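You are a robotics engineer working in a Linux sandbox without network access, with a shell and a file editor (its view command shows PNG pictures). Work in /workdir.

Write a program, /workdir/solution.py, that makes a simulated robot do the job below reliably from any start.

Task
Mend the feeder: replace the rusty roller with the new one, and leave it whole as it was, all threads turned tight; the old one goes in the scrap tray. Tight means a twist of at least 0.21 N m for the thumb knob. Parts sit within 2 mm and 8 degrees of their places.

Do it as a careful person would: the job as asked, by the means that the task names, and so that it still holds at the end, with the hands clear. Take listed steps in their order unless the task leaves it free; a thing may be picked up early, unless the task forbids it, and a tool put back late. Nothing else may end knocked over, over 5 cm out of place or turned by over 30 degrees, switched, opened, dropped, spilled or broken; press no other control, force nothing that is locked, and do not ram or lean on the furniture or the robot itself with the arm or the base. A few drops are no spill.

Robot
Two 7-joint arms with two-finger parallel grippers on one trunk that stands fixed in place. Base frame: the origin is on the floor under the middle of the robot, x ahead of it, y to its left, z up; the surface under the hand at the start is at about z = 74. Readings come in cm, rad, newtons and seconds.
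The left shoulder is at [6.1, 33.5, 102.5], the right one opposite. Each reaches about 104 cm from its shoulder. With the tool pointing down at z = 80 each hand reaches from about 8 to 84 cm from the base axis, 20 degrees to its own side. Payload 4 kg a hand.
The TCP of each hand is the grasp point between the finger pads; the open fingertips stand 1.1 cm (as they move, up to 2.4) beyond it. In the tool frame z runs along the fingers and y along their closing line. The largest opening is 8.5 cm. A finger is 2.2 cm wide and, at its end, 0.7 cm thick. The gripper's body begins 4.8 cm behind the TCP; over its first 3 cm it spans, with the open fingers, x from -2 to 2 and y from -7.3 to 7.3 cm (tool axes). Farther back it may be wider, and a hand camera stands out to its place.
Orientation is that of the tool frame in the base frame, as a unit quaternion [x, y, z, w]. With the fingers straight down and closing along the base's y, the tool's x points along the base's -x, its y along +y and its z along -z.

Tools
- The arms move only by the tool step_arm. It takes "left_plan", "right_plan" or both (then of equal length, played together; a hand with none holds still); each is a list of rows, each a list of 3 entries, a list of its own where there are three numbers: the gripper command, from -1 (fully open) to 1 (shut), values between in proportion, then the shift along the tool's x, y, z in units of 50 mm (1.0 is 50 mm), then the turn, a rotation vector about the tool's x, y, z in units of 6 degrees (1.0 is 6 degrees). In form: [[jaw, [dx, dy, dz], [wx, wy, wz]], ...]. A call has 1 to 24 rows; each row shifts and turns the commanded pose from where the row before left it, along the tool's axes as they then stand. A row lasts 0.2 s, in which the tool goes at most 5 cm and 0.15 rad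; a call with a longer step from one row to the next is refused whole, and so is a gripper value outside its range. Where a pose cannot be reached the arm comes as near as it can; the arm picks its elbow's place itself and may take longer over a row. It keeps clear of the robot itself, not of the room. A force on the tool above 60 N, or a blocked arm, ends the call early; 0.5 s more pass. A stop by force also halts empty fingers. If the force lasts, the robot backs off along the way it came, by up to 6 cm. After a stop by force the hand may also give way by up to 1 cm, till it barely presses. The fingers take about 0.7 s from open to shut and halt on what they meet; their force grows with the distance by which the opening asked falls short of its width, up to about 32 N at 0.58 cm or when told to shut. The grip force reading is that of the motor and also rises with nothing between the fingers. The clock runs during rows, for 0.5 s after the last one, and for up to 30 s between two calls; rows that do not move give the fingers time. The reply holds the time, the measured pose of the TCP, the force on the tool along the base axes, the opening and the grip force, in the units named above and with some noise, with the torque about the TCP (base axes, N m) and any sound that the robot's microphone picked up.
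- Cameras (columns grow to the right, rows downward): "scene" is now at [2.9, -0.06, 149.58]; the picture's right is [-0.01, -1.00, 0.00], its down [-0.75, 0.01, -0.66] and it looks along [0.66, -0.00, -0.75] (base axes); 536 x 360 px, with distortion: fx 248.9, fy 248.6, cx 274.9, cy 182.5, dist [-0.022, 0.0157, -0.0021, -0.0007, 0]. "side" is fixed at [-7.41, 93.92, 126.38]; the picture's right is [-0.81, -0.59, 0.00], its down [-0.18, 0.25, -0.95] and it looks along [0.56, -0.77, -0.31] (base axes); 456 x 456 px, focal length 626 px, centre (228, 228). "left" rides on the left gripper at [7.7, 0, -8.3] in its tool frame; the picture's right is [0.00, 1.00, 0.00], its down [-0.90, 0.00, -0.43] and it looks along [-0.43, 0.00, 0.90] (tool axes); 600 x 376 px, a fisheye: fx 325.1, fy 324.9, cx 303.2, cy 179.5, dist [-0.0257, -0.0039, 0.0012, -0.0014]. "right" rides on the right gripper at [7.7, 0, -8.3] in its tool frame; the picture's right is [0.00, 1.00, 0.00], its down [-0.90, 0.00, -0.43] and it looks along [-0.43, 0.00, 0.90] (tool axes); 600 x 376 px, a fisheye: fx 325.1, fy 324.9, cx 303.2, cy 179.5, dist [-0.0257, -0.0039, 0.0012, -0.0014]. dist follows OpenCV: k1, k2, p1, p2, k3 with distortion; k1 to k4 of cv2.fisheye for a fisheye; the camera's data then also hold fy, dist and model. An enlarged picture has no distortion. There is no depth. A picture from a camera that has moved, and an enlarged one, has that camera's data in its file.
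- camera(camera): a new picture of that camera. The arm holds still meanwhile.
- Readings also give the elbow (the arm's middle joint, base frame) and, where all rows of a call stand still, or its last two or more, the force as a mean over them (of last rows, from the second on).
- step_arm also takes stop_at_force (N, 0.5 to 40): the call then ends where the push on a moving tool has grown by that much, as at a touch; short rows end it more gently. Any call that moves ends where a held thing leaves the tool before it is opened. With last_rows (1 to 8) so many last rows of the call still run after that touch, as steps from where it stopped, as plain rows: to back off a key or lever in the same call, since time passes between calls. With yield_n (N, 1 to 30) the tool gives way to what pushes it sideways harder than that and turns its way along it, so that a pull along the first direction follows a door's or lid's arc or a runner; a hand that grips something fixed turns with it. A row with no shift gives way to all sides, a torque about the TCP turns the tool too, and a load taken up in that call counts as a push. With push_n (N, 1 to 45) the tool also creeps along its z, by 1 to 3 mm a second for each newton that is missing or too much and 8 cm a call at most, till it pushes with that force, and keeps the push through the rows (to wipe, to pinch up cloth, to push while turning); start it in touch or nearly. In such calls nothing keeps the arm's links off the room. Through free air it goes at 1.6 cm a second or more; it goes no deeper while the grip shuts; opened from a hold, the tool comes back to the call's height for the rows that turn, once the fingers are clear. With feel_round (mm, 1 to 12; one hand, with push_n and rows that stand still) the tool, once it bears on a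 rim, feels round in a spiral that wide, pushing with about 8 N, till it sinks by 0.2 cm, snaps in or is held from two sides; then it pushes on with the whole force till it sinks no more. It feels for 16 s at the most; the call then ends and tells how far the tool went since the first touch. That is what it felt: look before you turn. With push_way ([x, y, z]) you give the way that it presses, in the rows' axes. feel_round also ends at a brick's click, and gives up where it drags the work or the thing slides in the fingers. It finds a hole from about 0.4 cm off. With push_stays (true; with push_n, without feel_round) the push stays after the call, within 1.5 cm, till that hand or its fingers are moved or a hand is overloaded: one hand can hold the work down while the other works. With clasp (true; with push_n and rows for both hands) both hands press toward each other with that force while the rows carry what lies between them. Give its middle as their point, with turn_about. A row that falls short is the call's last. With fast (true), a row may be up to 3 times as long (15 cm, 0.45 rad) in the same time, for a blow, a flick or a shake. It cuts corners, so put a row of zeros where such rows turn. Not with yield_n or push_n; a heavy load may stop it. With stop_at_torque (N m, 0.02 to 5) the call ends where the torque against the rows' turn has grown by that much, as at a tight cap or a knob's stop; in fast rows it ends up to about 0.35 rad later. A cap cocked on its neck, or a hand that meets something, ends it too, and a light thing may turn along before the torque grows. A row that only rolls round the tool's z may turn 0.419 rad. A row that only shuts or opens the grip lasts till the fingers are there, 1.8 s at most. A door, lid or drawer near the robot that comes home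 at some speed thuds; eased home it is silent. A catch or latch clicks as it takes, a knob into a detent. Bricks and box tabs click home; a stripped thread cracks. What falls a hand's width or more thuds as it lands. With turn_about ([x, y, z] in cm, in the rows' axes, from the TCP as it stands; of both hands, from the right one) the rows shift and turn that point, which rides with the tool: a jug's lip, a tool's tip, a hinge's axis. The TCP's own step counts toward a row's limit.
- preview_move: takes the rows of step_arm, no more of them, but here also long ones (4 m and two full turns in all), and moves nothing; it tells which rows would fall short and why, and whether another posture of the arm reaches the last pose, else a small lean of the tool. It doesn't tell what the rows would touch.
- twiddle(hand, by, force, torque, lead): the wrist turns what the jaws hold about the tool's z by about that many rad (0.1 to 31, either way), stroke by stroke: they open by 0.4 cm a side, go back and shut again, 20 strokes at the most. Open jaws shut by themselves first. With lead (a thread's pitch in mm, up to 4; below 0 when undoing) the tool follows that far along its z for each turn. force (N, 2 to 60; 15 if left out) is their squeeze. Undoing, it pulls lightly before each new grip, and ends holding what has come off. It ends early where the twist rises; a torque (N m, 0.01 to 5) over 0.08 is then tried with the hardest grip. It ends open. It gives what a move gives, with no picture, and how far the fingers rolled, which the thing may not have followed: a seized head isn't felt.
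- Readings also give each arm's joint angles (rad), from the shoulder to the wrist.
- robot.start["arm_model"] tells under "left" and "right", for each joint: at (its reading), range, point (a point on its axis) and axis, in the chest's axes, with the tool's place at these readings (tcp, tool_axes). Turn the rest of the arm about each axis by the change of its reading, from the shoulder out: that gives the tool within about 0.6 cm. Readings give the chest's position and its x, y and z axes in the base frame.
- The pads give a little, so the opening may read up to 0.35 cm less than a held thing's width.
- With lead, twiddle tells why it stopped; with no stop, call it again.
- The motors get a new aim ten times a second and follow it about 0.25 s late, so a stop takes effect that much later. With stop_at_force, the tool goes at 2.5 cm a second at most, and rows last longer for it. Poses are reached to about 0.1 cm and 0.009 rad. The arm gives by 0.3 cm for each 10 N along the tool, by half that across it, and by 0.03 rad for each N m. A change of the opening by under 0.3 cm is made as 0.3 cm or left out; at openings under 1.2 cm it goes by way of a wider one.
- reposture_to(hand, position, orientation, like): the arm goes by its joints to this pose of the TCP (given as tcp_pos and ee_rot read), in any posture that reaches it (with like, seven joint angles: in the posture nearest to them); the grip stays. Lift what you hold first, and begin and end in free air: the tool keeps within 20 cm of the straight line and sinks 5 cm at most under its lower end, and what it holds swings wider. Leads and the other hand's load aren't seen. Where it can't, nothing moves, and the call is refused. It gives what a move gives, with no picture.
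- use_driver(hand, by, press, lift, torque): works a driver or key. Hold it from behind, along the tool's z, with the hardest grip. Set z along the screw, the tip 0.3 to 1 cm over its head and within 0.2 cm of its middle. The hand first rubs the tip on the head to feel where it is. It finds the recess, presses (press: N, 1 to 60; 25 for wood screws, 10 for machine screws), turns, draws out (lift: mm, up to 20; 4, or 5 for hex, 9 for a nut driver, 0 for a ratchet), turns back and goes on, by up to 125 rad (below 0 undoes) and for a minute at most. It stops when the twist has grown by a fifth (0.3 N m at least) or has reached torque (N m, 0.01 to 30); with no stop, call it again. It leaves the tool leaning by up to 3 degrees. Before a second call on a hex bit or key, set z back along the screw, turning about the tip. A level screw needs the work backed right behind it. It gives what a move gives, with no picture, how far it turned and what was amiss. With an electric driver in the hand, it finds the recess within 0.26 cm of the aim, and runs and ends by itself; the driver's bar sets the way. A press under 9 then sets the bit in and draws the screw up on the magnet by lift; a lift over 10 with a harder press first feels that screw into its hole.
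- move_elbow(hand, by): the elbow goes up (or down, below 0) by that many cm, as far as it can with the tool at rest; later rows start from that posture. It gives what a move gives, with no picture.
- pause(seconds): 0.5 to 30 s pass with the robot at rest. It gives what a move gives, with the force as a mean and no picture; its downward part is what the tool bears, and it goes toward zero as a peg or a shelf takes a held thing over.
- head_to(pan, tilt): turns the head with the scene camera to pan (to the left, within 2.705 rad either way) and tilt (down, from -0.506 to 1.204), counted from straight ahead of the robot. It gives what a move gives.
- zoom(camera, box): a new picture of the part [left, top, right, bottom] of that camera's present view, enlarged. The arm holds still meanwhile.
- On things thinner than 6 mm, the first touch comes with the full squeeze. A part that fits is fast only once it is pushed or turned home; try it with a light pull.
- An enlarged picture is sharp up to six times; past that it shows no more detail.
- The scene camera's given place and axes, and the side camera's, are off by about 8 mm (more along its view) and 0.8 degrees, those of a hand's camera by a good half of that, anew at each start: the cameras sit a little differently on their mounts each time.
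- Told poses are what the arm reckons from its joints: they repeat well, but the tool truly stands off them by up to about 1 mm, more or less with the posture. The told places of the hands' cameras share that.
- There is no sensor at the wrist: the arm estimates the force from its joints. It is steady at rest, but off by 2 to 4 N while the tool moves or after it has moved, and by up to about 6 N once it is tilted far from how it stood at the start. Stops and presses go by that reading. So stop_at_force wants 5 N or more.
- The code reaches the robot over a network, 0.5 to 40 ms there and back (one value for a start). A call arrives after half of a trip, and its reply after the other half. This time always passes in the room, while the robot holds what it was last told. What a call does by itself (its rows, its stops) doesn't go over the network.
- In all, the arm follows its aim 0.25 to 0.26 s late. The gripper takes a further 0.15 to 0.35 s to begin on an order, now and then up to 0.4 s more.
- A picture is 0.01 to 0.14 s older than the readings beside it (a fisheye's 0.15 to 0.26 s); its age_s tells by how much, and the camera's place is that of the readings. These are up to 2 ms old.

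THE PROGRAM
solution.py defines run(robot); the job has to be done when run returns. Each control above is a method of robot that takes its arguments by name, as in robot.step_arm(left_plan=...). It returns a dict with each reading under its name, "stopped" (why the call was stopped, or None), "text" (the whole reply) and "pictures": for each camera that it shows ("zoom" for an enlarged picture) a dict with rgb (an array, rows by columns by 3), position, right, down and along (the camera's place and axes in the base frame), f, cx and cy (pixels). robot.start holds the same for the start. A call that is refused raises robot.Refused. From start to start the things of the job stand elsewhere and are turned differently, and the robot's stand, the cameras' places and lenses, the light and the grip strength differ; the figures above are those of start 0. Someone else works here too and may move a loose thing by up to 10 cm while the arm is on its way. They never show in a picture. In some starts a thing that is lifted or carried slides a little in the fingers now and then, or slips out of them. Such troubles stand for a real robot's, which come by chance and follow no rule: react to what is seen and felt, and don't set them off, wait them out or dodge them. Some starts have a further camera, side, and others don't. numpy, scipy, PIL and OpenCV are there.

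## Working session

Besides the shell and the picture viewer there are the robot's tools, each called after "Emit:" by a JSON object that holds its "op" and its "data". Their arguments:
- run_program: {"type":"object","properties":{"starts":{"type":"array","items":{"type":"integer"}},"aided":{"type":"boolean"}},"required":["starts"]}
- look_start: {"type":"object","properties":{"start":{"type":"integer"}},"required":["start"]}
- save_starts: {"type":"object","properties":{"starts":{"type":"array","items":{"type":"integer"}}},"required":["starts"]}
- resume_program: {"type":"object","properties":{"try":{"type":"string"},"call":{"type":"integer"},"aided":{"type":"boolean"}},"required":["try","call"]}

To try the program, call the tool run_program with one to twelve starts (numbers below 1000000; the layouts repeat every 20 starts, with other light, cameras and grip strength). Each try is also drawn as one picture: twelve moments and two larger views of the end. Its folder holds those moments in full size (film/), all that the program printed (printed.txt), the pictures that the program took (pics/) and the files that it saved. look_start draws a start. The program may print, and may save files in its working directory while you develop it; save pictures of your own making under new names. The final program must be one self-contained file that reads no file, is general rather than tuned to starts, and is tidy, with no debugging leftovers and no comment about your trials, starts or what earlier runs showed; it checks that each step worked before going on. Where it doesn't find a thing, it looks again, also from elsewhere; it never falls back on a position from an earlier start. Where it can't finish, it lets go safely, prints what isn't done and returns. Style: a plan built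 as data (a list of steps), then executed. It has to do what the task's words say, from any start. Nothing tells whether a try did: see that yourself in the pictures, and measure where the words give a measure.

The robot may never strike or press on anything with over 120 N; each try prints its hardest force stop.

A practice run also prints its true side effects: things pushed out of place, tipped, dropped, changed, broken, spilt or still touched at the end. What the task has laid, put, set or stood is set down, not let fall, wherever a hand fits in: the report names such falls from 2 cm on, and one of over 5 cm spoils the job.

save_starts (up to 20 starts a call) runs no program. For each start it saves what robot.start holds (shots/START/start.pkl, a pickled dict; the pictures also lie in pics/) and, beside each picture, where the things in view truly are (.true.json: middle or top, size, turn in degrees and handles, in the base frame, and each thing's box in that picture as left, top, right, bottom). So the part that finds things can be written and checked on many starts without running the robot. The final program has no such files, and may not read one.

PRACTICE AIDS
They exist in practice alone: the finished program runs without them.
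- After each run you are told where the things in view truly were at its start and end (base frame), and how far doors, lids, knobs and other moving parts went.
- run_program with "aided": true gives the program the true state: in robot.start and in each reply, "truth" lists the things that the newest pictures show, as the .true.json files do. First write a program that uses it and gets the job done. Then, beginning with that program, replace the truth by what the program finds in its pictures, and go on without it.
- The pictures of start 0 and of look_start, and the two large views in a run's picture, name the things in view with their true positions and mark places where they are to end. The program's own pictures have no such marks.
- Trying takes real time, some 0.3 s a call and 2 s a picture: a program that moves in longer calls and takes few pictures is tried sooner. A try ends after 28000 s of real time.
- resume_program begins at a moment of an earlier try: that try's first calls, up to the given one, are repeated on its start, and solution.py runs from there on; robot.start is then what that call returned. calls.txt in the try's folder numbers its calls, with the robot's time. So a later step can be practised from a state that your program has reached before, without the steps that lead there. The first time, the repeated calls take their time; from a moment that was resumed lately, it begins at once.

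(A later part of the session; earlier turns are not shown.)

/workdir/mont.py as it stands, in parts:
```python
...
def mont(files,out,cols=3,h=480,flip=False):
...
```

View /workdir/v/a.png

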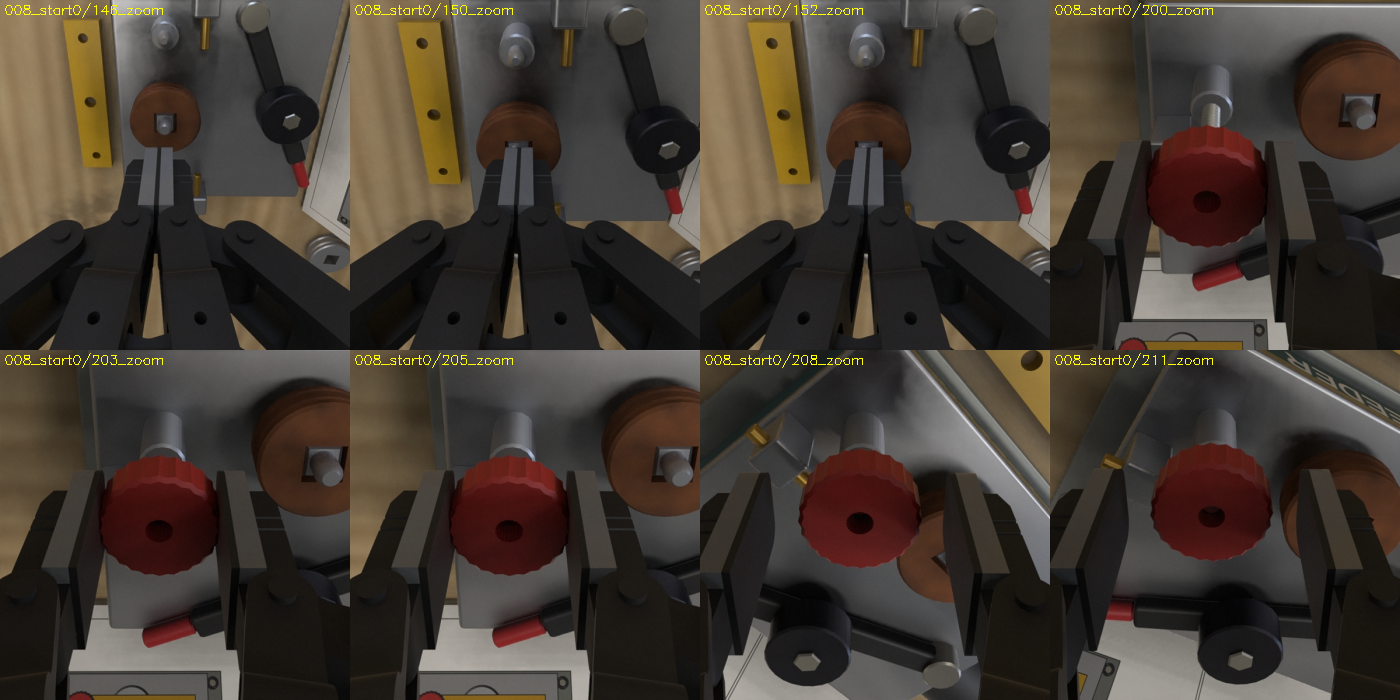

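```bash
cd /workdir && mkdir -p dev && cat > dev/io_.py <<'EOF'
import json, cv2, numpy as np
def load(path):
    path=path.replace('.png','')
    d=json.load(open(path+'.json'))
    for k in ('position','right','down','along','dist'):
        if k in d: d[k]=np.array(d[k],float)
    d['rgb']=cv2.imread(path+'.png')[...,::-1].copy()
    return d
EOF
cat > dev/v0.py <<'EOF'
import sys; sys.path.insert(0,'/workdir/dev')
import numpy as np, cv2
from io_ import load
from scipy.spatial.transform import Rotation as Rot
from scipy.optimize import least_squares
def rv(v): return Rot.from_rotvec(v).as_matrix()
def cam(d,D):
    A=np.column_stack([d['right'],d['down'],d['along']])
    U,_,V=np.linalg.svd(A); A=U@V
    return d['position']+A@D[:3], A@rv(D[3:])
def proj(d,D,P):
    p,A=cam(d,D); q=(np.atleast_2d(P)-p)@A
    return q[:,:2]/q[:,2:]*d['f']+[d['cx'],d['cy']]
def ortho(d,D,c,z,half,res=0.01):
    n=int(2*half/res)
    g=(np.arange(n)-n/2+0.5)*res
    X,Y=np.meshgrid(c[0]-g,c[1]-g,indexing='ij')
    uv=proj(d,D,np.stack([X.ravel(),Y.ravel(),np.full(X.size,z)],1)).astype(np.float32).reshape(n,n,2)
    return cv2.remap(d['rgb'],uv[...,0],uv[...,1],cv2.INTER_LINEAR)
def edge(d,D,P,T,w=6):
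    u=proj(d,D,P); t=proj(d,D,P+0.01*T)-u; t/=np.linalg.norm(t,axis=1,keepdims=True); n=t[:,::-1]*[1,-1]
    s=np.arange(-w,w+0.01,0.25)
    im=cv2.GaussianBlur(d['rgb'].astype(np.float32),(0,0),1.0)
    G=(u[:,None]+s[None,:,None]*n[:,None]).astype(np.float32)
    pr=cv2.remap(im,G[...,0],G[...,1],cv2.INTER_CUBIC)
    g=np.linalg.norm(pr[:,4:]-pr[:,:-4],axis=2); k=g.argmax(1)
    ok=(u>3).all(1)&(u<597).all(1)&(g.max(1)>1.5)
    return ok,u+s[2:-2][k][:,None]*n,n
def seg(a,b,n): 
    a,b=np.array(a,float),np.array(b,float); t=(np.arange(n)+0.5)/n
    return a+t[:,None]*(b-a), np.tile((b-a)/np.linalg.norm(b-a),(n,1))
def circ(c,r,n):
    a=np.arange(n)*2*np.pi/n
    return np.array(c)+r*np.stack([np.cos(a),np.sin(a),0*a],1), np.stack([-np.sin(a),np.cos(a),0*a],1)
if __name__=='__main__':
    fs=['002_start0/pics/007_zoom','002_start0/pics/010_zoom','002_start0/pics/013_zoom','006_start0/pics/076_zoom','006_start0/pics/079_zoom','006_start0/pics/082_zoom','003_start0/pics/016_zoom']
    ds=[load('/workdir/runs/'+f) for f in fs]
    z=81.7
    parts=[seg([60.1,-3.5,z],[60.1,5,z],30),seg([62.5,-3.5,z],[62.5,5,z],30),seg([60.1,5,z],[62.5,5,z],12),circ([61.3,-1,z],0.45,16)]
    P=np.vstack([p for p,t in parts]); T=np.vstack([t for p,t in parts])
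    D=np.zeros(6)
    ims=[]
    for d in ds:
        im=d['rgb'].copy()
        for u in proj(d,D,P): cv2.circle(im,tuple(np.round(u).astype(int)),1,(0,255,255),-1)
        ims.append(im[...,::-1].copy())
    sys.path.insert(0,'/workdir'); from mont import mont
    mont(ims,'/workdir/v/a.png',4,400)
    print([(d['f'],d['cx'],d['cy']) for d in ds])
EOF
python3 dev/v0.py
```

```text
[(892.9, 310.2, 362.1), (522.4, 307.6, 417.3), (506.4, 307.8, 171.4), (655.8, 300.4, 319.4), (655.8, 300.4, 319.4), (506.4, 305.2, 194.1), (663.2, 303.2, 110.2)]
```

View /workdir/v/a.png

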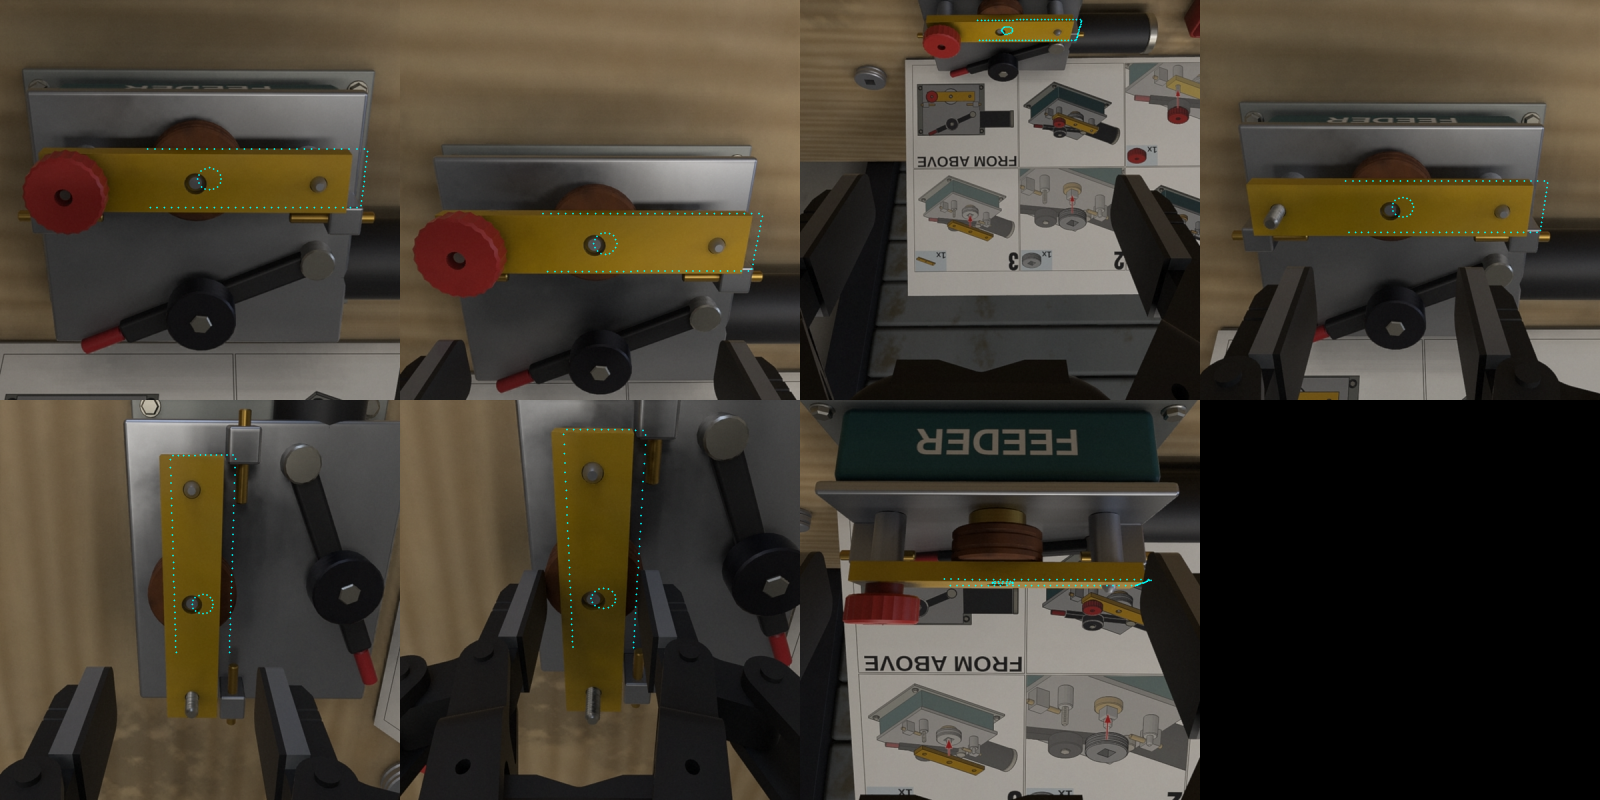

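```bash
cd /workdir && cat > dev/col.py <<'EOF'
import pickle,json,numpy as np,cv2
def pix(d,P):
    A=np.column_stack([d['right'],d['down'],d['along']]); q=(np.atleast_2d(P)-d['position'])@A
    r=np.hypot(q[:,0],q[:,1]); k=d['dist']
    if d['model']=='fisheye':
        t=np.arctan2(r,q[:,2]); s=t*(1+k[0]*t**2+k[1]*t**4+k[2]*t**6+k[3]*t**8)/r
    else:
        r2=(r/q[:,2])**2; s=(1+k[0]*r2+k[1]*r2**2)/q[:,2]
    return np.stack([q[:,0]*s*d['f']+d['cx'],q[:,1]*s*d['fy']+d['cy']],1)
def ch(c): 
    c=np.array(c,float)+3; return '%3d %5.2f %5.2f'%(c.mean(),np.log(c[0]/c[1]),np.log(c[1]/c[2]))
for s in range(20):
    d=pickle.load(open(f'/workdir/shots/{s}/start.pkl','rb'))
    for c in ('right','left'):
        p=d['pictures'][c]; im=p['rgb']; T={t['name']:t for t in json.load(open(f'/workdir/shots/{s}/pics/000_{c}.true.json'))['things'] if 'box' in t}
        L=np.log(im+3.); a=L[...,0]-L[...,1]; b=L[...,1]-L[...,2]
        m=(b>0.2)&(b<0.7)&(a>0.05)&(a<0.45)&(im.mean(2)>40)
        out='%2d %-5s f%3d wood %s'%(s,c,p['f'],ch(np.median(im[m],0)))
        for n,key in (('keeper bar',b),('thumb knob',a),('scrap tray',a),('new roller',-b)):
            if n in T:
                l,t,r,bo=T[n]['box']; sub=im[max(t,0):bo+1,max(l,0):r+1].reshape(-1,3); k=key[max(t,0):bo+1,max(l,0):r+1].ravel()
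                sel=k>=np.percentile(k,60); out+=' | %s %s'%(n[:3],ch(np.median(sub[sel],0)))
            else: out+=' | '+' '*19
        print(out)
EOF
python3 dev/col.py
```

```text
 0 right f325 wood 112  0.16  0.28 | kee 123  0.23  1.38 | thu  89  1.12  0.08 | scr  48  1.06  0.11 | new  91  0.00  0.00
 0 left  f325 wood 114  0.17  0.30 | kee 105  0.25  1.72 | thu  72  1.20  0.13 | scr  58  0.91  0.11 | new  19  0.05  0.00
 1 right f325 wood 100  0.21  0.32 | kee  99  0.29  1.50 | thu  72  1.19  0.13 | scr  53  0.95  0.15 | new  77  0.06  0.03
 1 left  f325 wood 112  0.19  0.35 | kee 102  0.28  1.82 | thu  73  1.23  0.18 | scr  54  0.98  0.18 | new  85  0.05  0.06
 2 right f325 wood  98  0.13  0.26 | kee 108  0.19  1.42 | thu  77  1.13  0.04 | scr  36  1.01  0.18 | new 184 -0.02 -0.04
 2 left  f325 wood 114  0.14  0.26 | kee 109  0.22  1.45 | thu  77  1.14  0.09 | scr  63  0.78  0.02 | new  93  0.01 -0.02
 3 right f325 wood  96  0.24  0.37 | kee 111  0.30  1.50 | thu  79  1.20  0.17 | scr  37  1.09  0.41 | new 171  0.07  0.05
 3 left  f325 wood 137  0.17  0.32 | kee  58  0.75  0.45 | thu  80  1.23  0.18 | scr  57  1.05  0.24 | new 109  0.04  0.03
 4 right f325 wood 113  0.18  0.30 | kee 127  0.25  1.41 | thu  94  1.12  0.09 | scr  50  1.16  0.14 | new 114  0.03  0.02
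 4 left  f325 wood 127  0.17  0.31 | kee 126  0.25  1.53 | thu  90  1.18  0.14 | scr  68  0.79  0.11 | new 104  0.04  0.03
 5 right f325 wood 106  0.13  0.27 | kee 110  0.19  1.44 | thu  79  1.11  0.09 | scr  51  0.91  0.09 | new 117 -0.03 -0.03
 5 left  f325 wood 152  0.13  0.29 | kee  47  0.21  0.17 | thu  97  1.10  0.14 | scr  70  0.94  0.16 | new 116 -0.01  0.01
 6 right f325 wood  94  0.26  0.41 | kee  94  0.32  1.89 | thu  69  1.30  0.24 | scr  41  1.22  0.29 | new  83  0.10  0.11
 6 left  f325 wood 128  0.18  0.36 | kee 111  0.27  1.92 | thu  80  1.20  0.19 | scr  54  1.04  0.22 | new  83  0.97  0.15
 7 right f325 wood 119  0.16  0.33 | kee 112  0.22  1.41 | thu  47  0.88  0.38 | scr  59  1.04  0.17 | new 134  0.01  0.02
 7 left  f325 wood 124  0.17  0.33 | kee 113  0.27  1.74 | thu  80  1.19  0.16 | scr  63  0.90  0.15 | new 104  0.04  0.04
 8 right f325 wood 111  0.21  0.35 | kee  75  0.34  1.35 | thu  81  1.24  0.17 | scr  51  1.05  0.24 | new  89  0.05  0.06
 8 left  f325 wood 138  0.19  0.34 | kee  81  0.35  1.70 | thu  84  1.21  0.20 | scr  61  1.06  0.23 | new  97  0.08  0.06
 9 right f325 wood 111  0.17  0.31 | kee 122  0.22  1.23 | thu  90  1.02  0.09 | scr  44  1.07  0.20 | new 233  0.00  0.01
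 9 left  f325 wood 113  0.16  0.31 | kee 102  0.23  1.65 | thu  71  1.21  0.13 | scr  52  0.82  0.11 | new  96  0.03  0.15
10 right f325 wood 103  0.17  0.32 | kee 106  0.25  1.56 | thu  80  1.14  0.13 | scr  69  0.65  0.06 | new 101  0.02  0.03
10 left  f325 wood 105  0.18  0.33 | kee  93  0.26  1.68 | thu  68  1.23  0.17 | scr  51  0.77  0.11 | new  79  0.04  0.04
11 right f325 wood 115  0.20  0.34 | kee 129  0.27  1.39 | thu  94  1.14  0.15 | scr  50  1.17  0.22 | new 112  0.05  0.05
11 left  f325 wood 124  0.20  0.32 | kee 124  0.27  1.46 | thu  91  1.21  0.12 | scr  65  0.84  0.14 | new 102  0.06  0.03
12 right f325 wood 111  0.21  0.37 | kee 133  0.28  1.39 | thu  97  1.11  0.16 | scr  47  1.15  0.28 | new 125  0.07  0.07
12 left  f325 wood 126  0.21  0.35 | kee 125  0.28  1.71 | thu  89  1.24  0.19 | scr  66  0.90  0.17 | new  93  0.05  0.07
13 right f325 wood 104  0.15  0.31 | kee 110  0.22  1.42 | thu  80  1.11  0.13 | scr  42  1.00  0.20 | new 201 -0.00  0.03
13 left  f325 wood 116  0.14  0.32 | kee 103  0.23  1.75 | thu  73  1.18  0.18 | scr  55  0.94  0.11 | new  97  0.00  0.02
14 right f325 wood 111  0.17  0.31 | kee 105  0.24  1.55 | thu  79  1.16  0.11 | scr  38  1.03  0.22 | new 125  0.02  0.02
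14 left  f325 wood 109  0.18  0.32 | kee  98  0.25  1.39 | thu  73  1.18  0.12 | scr  51  0.81  0.11 | new  93  0.03  0.03
15 right f325 wood 110  0.13  0.24 | kee 112  0.21  1.32 | thu  82  1.09  0.04 | scr  46  1.05  0.11 | new 167 -0.01 -0.05
15 left  f325 wood 117  0.20  0.30 | kee 110  0.28  1.58 | thu  79  1.20  0.14 | scr  60  0.84  0.12 | new 133  0.04  0.01
16 right f325 wood 109  0.20  0.32 | kee 106  0.28  1.53 | thu  81  1.20  0.14 | scr  48  1.13  0.15 | new 133  0.04  0.02
16 left  f325 wood 128  0.18  0.32 | kee  62  0.81  0.56 | thu  78  1.19  0.17 | scr  58  0.97  0.17 | new 116  0.06  0.04
17 right f325 wood 116  0.20  0.35 | kee  73  0.31  1.15 | thu  83  1.20  0.16 | scr  54  1.04  0.19 | new  94  0.06  0.04
17 left  f325 wood 112  0.17  0.31 | kee  94  0.26  1.74 | thu  68  1.19  0.16 | scr  52  0.93  0.15 | new  76  0.03  0.04
18 right f325 wood 118  0.20  0.37 | kee 125  0.27  1.57 | thu  89  1.18  0.19 | scr  53  1.12  0.28 | new 115  0.07  0.08
18 left  f325 wood 137  0.14  0.31 | kee 130  0.23  1.74 | thu  91  1.17  0.16 | scr  68  0.94  0.12 |                    
19 right f325 wood 106  0.21  0.37 | kee 113  0.28  1.61 | thu  80  1.21  0.24 | scr  46  1.10  0.23 | new  88  0.04  0.08
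19 left  f325 wood 125  0.20  0.37 | kee 107  0.29  1.76 | thu  80  1.26  0.20 | scr  63  0.92  0.20 | new  86  0.06  0.08
```

```bash
cd /workdir && cat > dev/v1.py <<'EOF'
from v0 import *
sys.path.insert(0,'/workdir'); from mont import mont
fs=['002_start0/pics/007_zoom','002_start0/pics/010_zoom','002_start0/pics/013_zoom','006_start0/pics/076_zoom','006_start0/pics/079_zoom','006_start0/pics/082_zoom','003_start0/pics/016_zoom']
ds=[load('/workdir/runs/'+f) for f in fs]
z=81.7
far=seg([62.5,-3.5,z],[62.5,5,z],30); nearb=seg([60.1,-3.5,z-.8],[60.1,5,z-.8],30); near=seg([60.1,-3.5,z],[60.1,5,z],30); end=seg([60.1,5,z],[62.5,5,z],12); end2=seg([60.1,-7,z],[62.5,-7,z],12); hole=circ([61.3,-1,z],0.45,16)
sets=[[far,near,nearb,end,hole]]*2+[[far,near,nearb,end]]+[[far,near,nearb,end,end2,hole]]+[[far,near,end,end2,hole]]*2+[[near,nearb,end]]
D=np.array([0.48,-0.1,0,0,0,0]); N=np.zeros((len(ds),3))
for w in (10,6,4,3,2):
    obs=[]
    for d,s,n_ in zip(ds,sets,N):
        P=np.vstack([p for p,t in s]); T=np.vstack([t for p,t in s]); ok,u,n=edge(d,D,P+n_,T,w); obs.append((P[ok],u[ok],n[ok]))
    def res(x):
        N=x[6:].reshape(-1,3)
        return np.concatenate([((proj(d,x[:6],P+n_)-u)*n).sum(1) for d,(P,u,n),n_ in zip(ds,obs,N)]+[x[6:]/0.05*0.3])
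    r=least_squares(res,np.r_[D,N.ravel()],loss='cauchy',f_scale=0.5); D=r.x[:6]; N=r.x[6:].reshape(-1,3)
print(D[:3],np.degrees(D[3:]),np.median(abs(r.fun))); print(N.round(3)); np.save('dev/D0.npy',D)
def grid(im,half,res):
    im=np.clip(im[...,::-1]*1.8,0,255).astype(np.uint8).copy(); n=im.shape[0]
    for k in np.arange(-half,half+1e-6,0.1):
        p=int(round(n/2+k/res-0.5)); L=14 if abs(k*2-round(k*2))<1e-3 else 5
        cv2.line(im,(p,n//2-L),(p,n//2+L),(0,255,255),1); cv2.line(im,(n//2-L,p),(n//2+L,p),(0,255,255),1)
    return im
L=lambda f:load('/workdir/runs/'+f)
ims=[grid(ortho(L('006_start0/pics/093_zoom'),D,c,74.8,0.8,0.004),0.8,0.004) for c in ([47.9,-0.1],[47.9,-4.9],[47.9,-9.7])]
ims.append(grid(ortho(L('005_start0/pics/071_zoom'),D,[48,-21.92],75.6,2,0.01),2,0.01))
ims.append(grid(ortho(L('006_start0/pics/098_zoom'),D,[61.3,-1],80.8,2.4,0.01),2.4,0.01))
ims.append(grid(ortho(L('003_start0/pics/023_zoom'),D,[77.4,-18.7],75.4,2.4,0.01),2.4,0.01))
mont(ims,'/workdir/v/a.png',3,500)
EOF
PYTHONPATH=dev python3 dev/v1.py
```

```text
Traceback (most recent call last):
  File "/workdir/dev/v1.py", line 1, in <module>
    from v0 import *
  File "/workdir/dev/v0.py", line 2, in <module>
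    import numpy as np, cv2
ModuleNotFoundError: No module named 'cv2'
```

View /workdir/v/a.png

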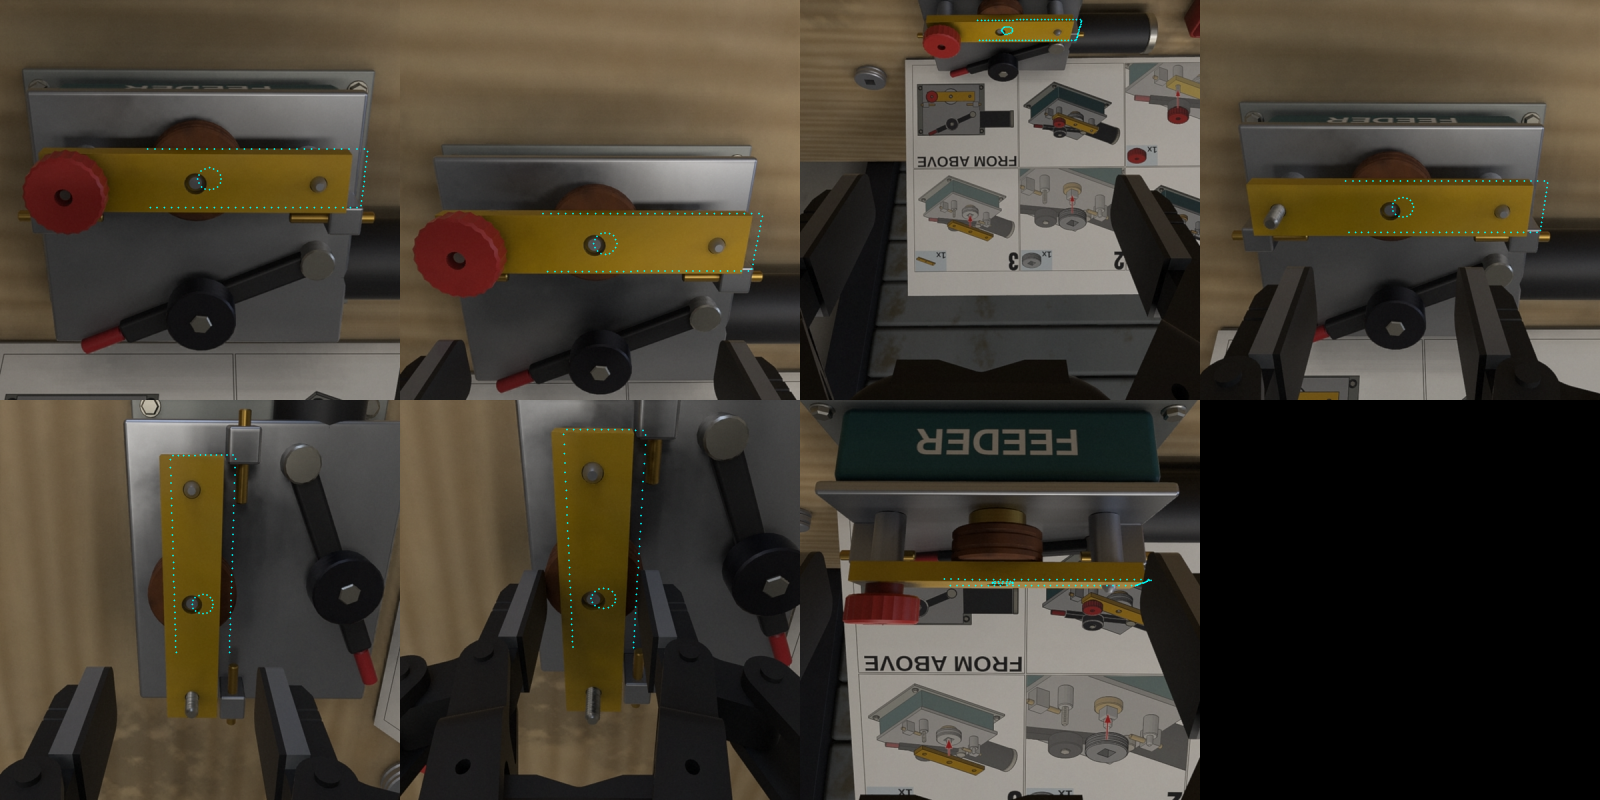

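```bash
cd /workdir && python3 dev/v1.py
```

```text
[ 0.39375677  0.11028633 -0.02228982] [ 0.55269315  0.2680939  -0.20600728] 0.21633120974280776
[[ 0.103 -0.052 -0.055]
 [ 0.     0.034  0.151]
 [-0.066 -0.114  0.011]
 [ 0.143 -0.059 -0.057]
 [ 0.027  0.096 -0.004]
 [ 0.084  0.053  0.076]
 [ 0.118  0.307  0.   ]]
```

View /workdir/v/a.png

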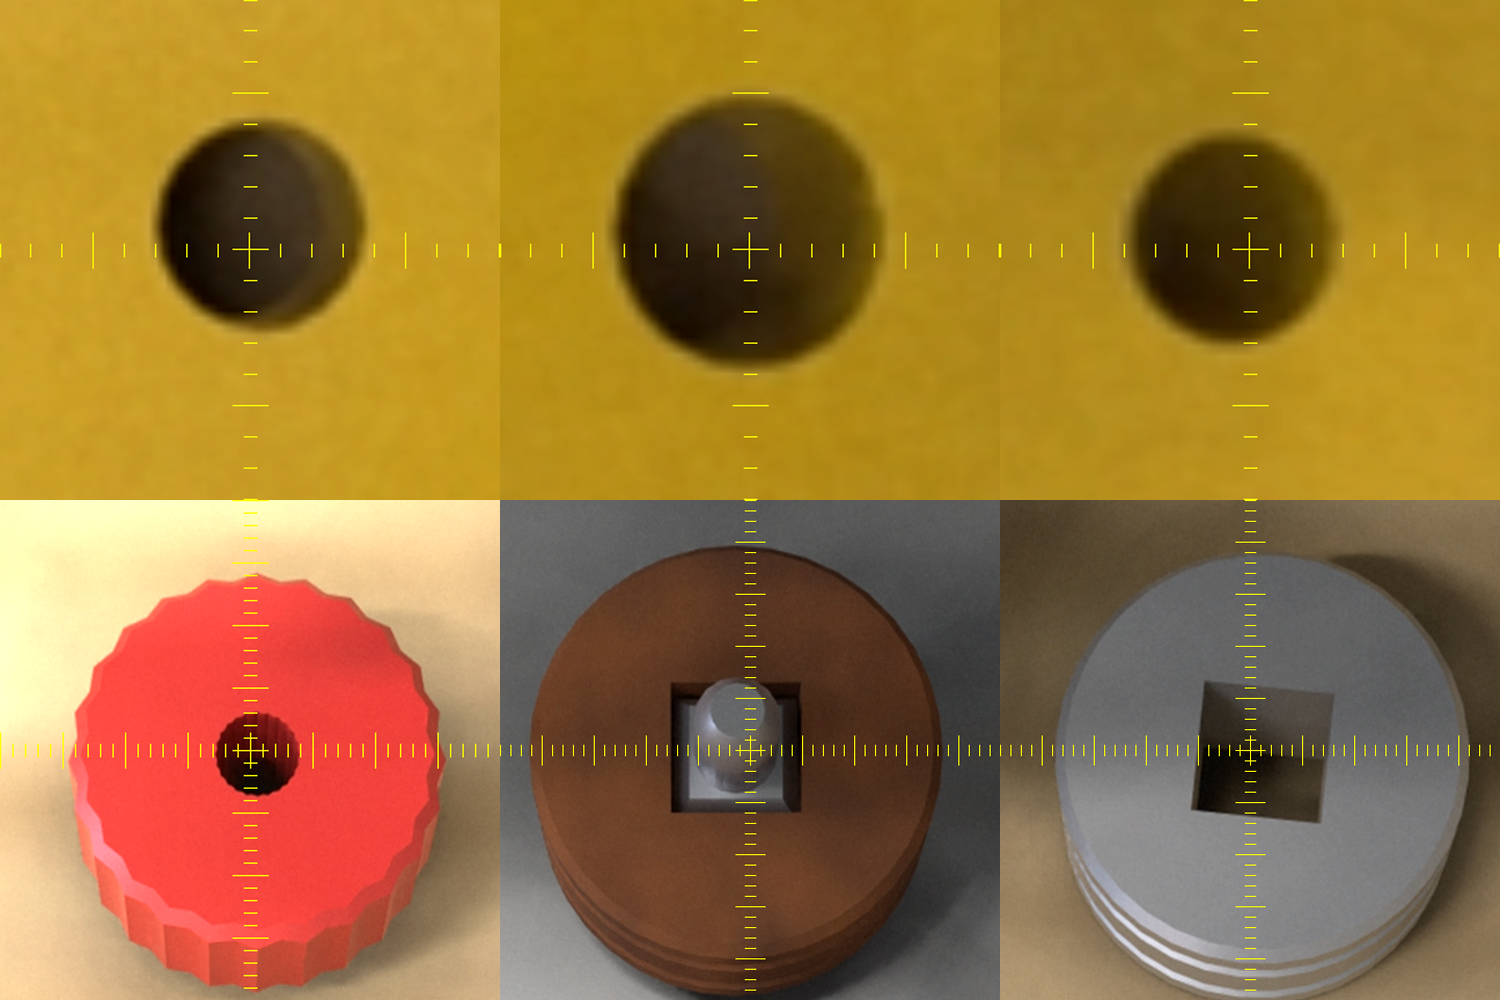

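```bash
cd /workdir && cat > dev/motion.py <<'EOF'
import numpy as np
from scipy.spatial.transform import Rotation
DOWN = np.diag([-1.0, 1.0, -1.0])
UP = np.array([0.0, 0.0, 1.0])
def rot(v): return Rotation.from_rotvec(v).as_matrix()
def frame(p=(0,0,0), R=np.eye(3)):
    T=np.eye(4); T[:3,:3]=R; T[:3,3]=p; return T
def hand_axes(yaw, lean=(0,0)): return rot([lean[0],lean[1],0])@rot([0,0,yaw])@DOWN
def yaw_and_lean(R):
    axis=np.cross(-UP,R[:,2]); s=np.linalg.norm(axis)
    lean=axis/max(s,1e-9)*np.arctan2(s,-R[2,2])
    M=rot(-lean)@R@DOWN
    return np.arctan2(M[1,0],M[0,0]), lean[:2]
def wrap(a,period=2*np.pi): return (a+period/2)%period-period/2
class Arm:
    def __init__(s,robot,side):
        s.robot,s.side=robot,side; s.r=robot.start; s.sign=1 if side=='left' else -1
        s.aim=s.pose(); s.jaw=1-2*min(s.r[side+'_grip_width'],8.5)/8.5 if s.r[side+'_gripper_force']<5 else 1
    def pose(s): return frame(s.r[s.side+'_tcp_pos'],Rotation.from_quat(s.r[s.side+'_ee_rot']).as_matrix())
    def show(s,tag):
        r=s.r;h=s.side; y,l=yaw_and_lean(s.pose()[:3,:3])
        print('%-26s'%tag,'t',r['clock'],r[h+'_tcp_pos'],'yaw %.1f'%np.degrees(y),np.degrees(l).round(1),'F',r[h+'_ft_force'],'T',r[h+'_ft_torque'],'w',r[h+'_grip_width'],r[h+'_gripper_force'],(r['stopped'] or '')[:70])
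        for l in r['text'].split('\n'):
            if not l.startswith(('clock','left_','right_','chest','head pan','left joints','right joints','stopped')): print('    >>',l)
    def play(s,rows,**kw):
        s.r=s.robot.step_arm(**{s.side+'_plan':rows},**kw)
    def go(s,goal,step=3.0,rest=1,**kw):
        y0,l0=yaw_and_lean(s.aim[:3,:3]); y1,l1=yaw_and_lean(goal[:3,:3])
        guess=s.sign*(2.4-s.r[s.side+'_joint angles'][6]); y0=guess+wrap(y0-guess)
        mid=s.sign*np.radians(125); y1=mid+wrap(y1-mid)
        if abs(wrap(y1-y0))<0.2: y1=y0+wrap(y1-y0)
        n=int(max(1,np.ceil(np.linalg.norm(goal[:3,3]-s.aim[:3,3])/step),np.ceil((abs(y1-y0)+np.linalg.norm(l1-l0))/0.14)))
        rows=[]; a=s.aim; p0=s.aim[:3,3]
        for t in np.arange(1,n+1)/n:
            b=frame(p0+t*(goal[:3,3]-p0),hand_axes(y0+t*(y1-y0),l0+t*(l1-l0))); d=np.linalg.inv(a)@b
            rows.append([s.jaw,list(d[:3,3]/5),list(Rotation.from_matrix(d[:3,:3]).as_rotvec()/np.radians(6))]); a=b
        rows+=[[s.jaw,[0,0,0],[0,0,0]]]*rest
        s.aim=goal
        for i in range(0,len(rows),24):
            s.play(rows[i:i+24],**kw)
            if s.r['stopped'] or 'out of reach' in s.r['text']: s.aim=s.pose(); break
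        if kw: s.aim=s.pose()
        s.show('go %s'%goal[:3,3].round(2))
    def grip(s,w):
        s.jaw=float(np.clip(1-2*w/8.5,-1,1)); s.play([[s.jaw,[0,0,0],[0,0,0]]]*2); s.show('grip %s'%w)
    def look_pose(s,P,yaw,dist,angle=15,lean=(0,0)):
        R=hand_axes(yaw,lean); a=np.radians(angle)
        return frame(np.array(P)-R@(np.array([7.7,0,-8.3])+dist*np.array([-np.sin(a),0,np.cos(a)])),R)
    def zoom_at(s,p,half=90):
        T=s.pose(); d=T[:3,:3].T@(np.array(p)-T[:3,3])-[7.7,0,-8.3]
        x=d[1]; y=d@[-0.902,0,-0.431]; z=d@[-0.431,0,0.902]
        th=np.arctan2(np.hypot(x,y),z); k=th*(1-0.0257*th**2)/max(np.hypot(x,y),1e-9)
        u=np.clip(303+325*k*x,half,600-half); v=np.clip(180+325*k*y,half,376-half)
        return s.robot.zoom(camera=s.side,box=[int(u-half),int(v-half),int(u+half),int(v+half)])
def truth(r):
    return {t['name']:t for t in r.get('truth',[]) if 'centre' in t}
EOF
cat dev/motion.py > solution.py; cat >> solution.py <<'EOF'
import pickle
def run(robot):
    a=Arm(robot,'right'); l=Arm(robot,'left')
    c=np.array(truth(robot.start)['keeper bar']['centre'])+[0,0,0.4]
    l.go(frame([30,42,108],DOWN))
    out=[]
    def keep(tag,r): out.append((tag,r['pictures'],{k:v for k,v in r.items() if k not in ('pictures','text')}))
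    keep('scene',robot.camera(camera='scene'))
    a.go(frame([c[0]-15,c[1]-5,100],DOWN),rest=3); keep('wide',robot.camera(camera='right'))
    first=True
    for yaw,dist,ang in ((0,23,25),(0,15,15),(-90,15,25),(-90,23,25),(-180,20,25),(-45,17,20)):
        a.go(a.look_pose(c,np.radians(yaw),dist,ang),rest=0 if first else 3)
        half=int(min(188,325*8/dist))
        if first:
            keep('early',a.zoom_at(c,half)); a.r=robot.pause(seconds=0.6)
        keep('cal',a.zoom_at(c,half))
        if first: keep('big',a.zoom_at(c,188)); keep('fish',robot.camera(camera='right'))
        first=False
    a.go(a.look_pose(c,0,20,25,(0,-0.5)),rest=3); keep('tilt',a.zoom_at(c,140))
    a.grip(0)
    k=c+[0,-4.8,1.6]
    a.go(frame(k+[0,0,6],DOWN)); a.go(frame(k+[0,0,3.2],DOWN)); a.go(frame(k+[0,0,1.5],DOWN),step=0.1,stop_at_force=5)
    a.r=robot.pause(seconds=0.5); a.show('touch'); out.append(('touch',None,{k:v for k,v in a.r.items() if k not in ('pictures','text')}))
    a.go(frame(k+[0,0,6],DOWN))
    pickle.dump((c,out),open('cal.pkl','wb'))
EOF
```

```text
(no output)
```

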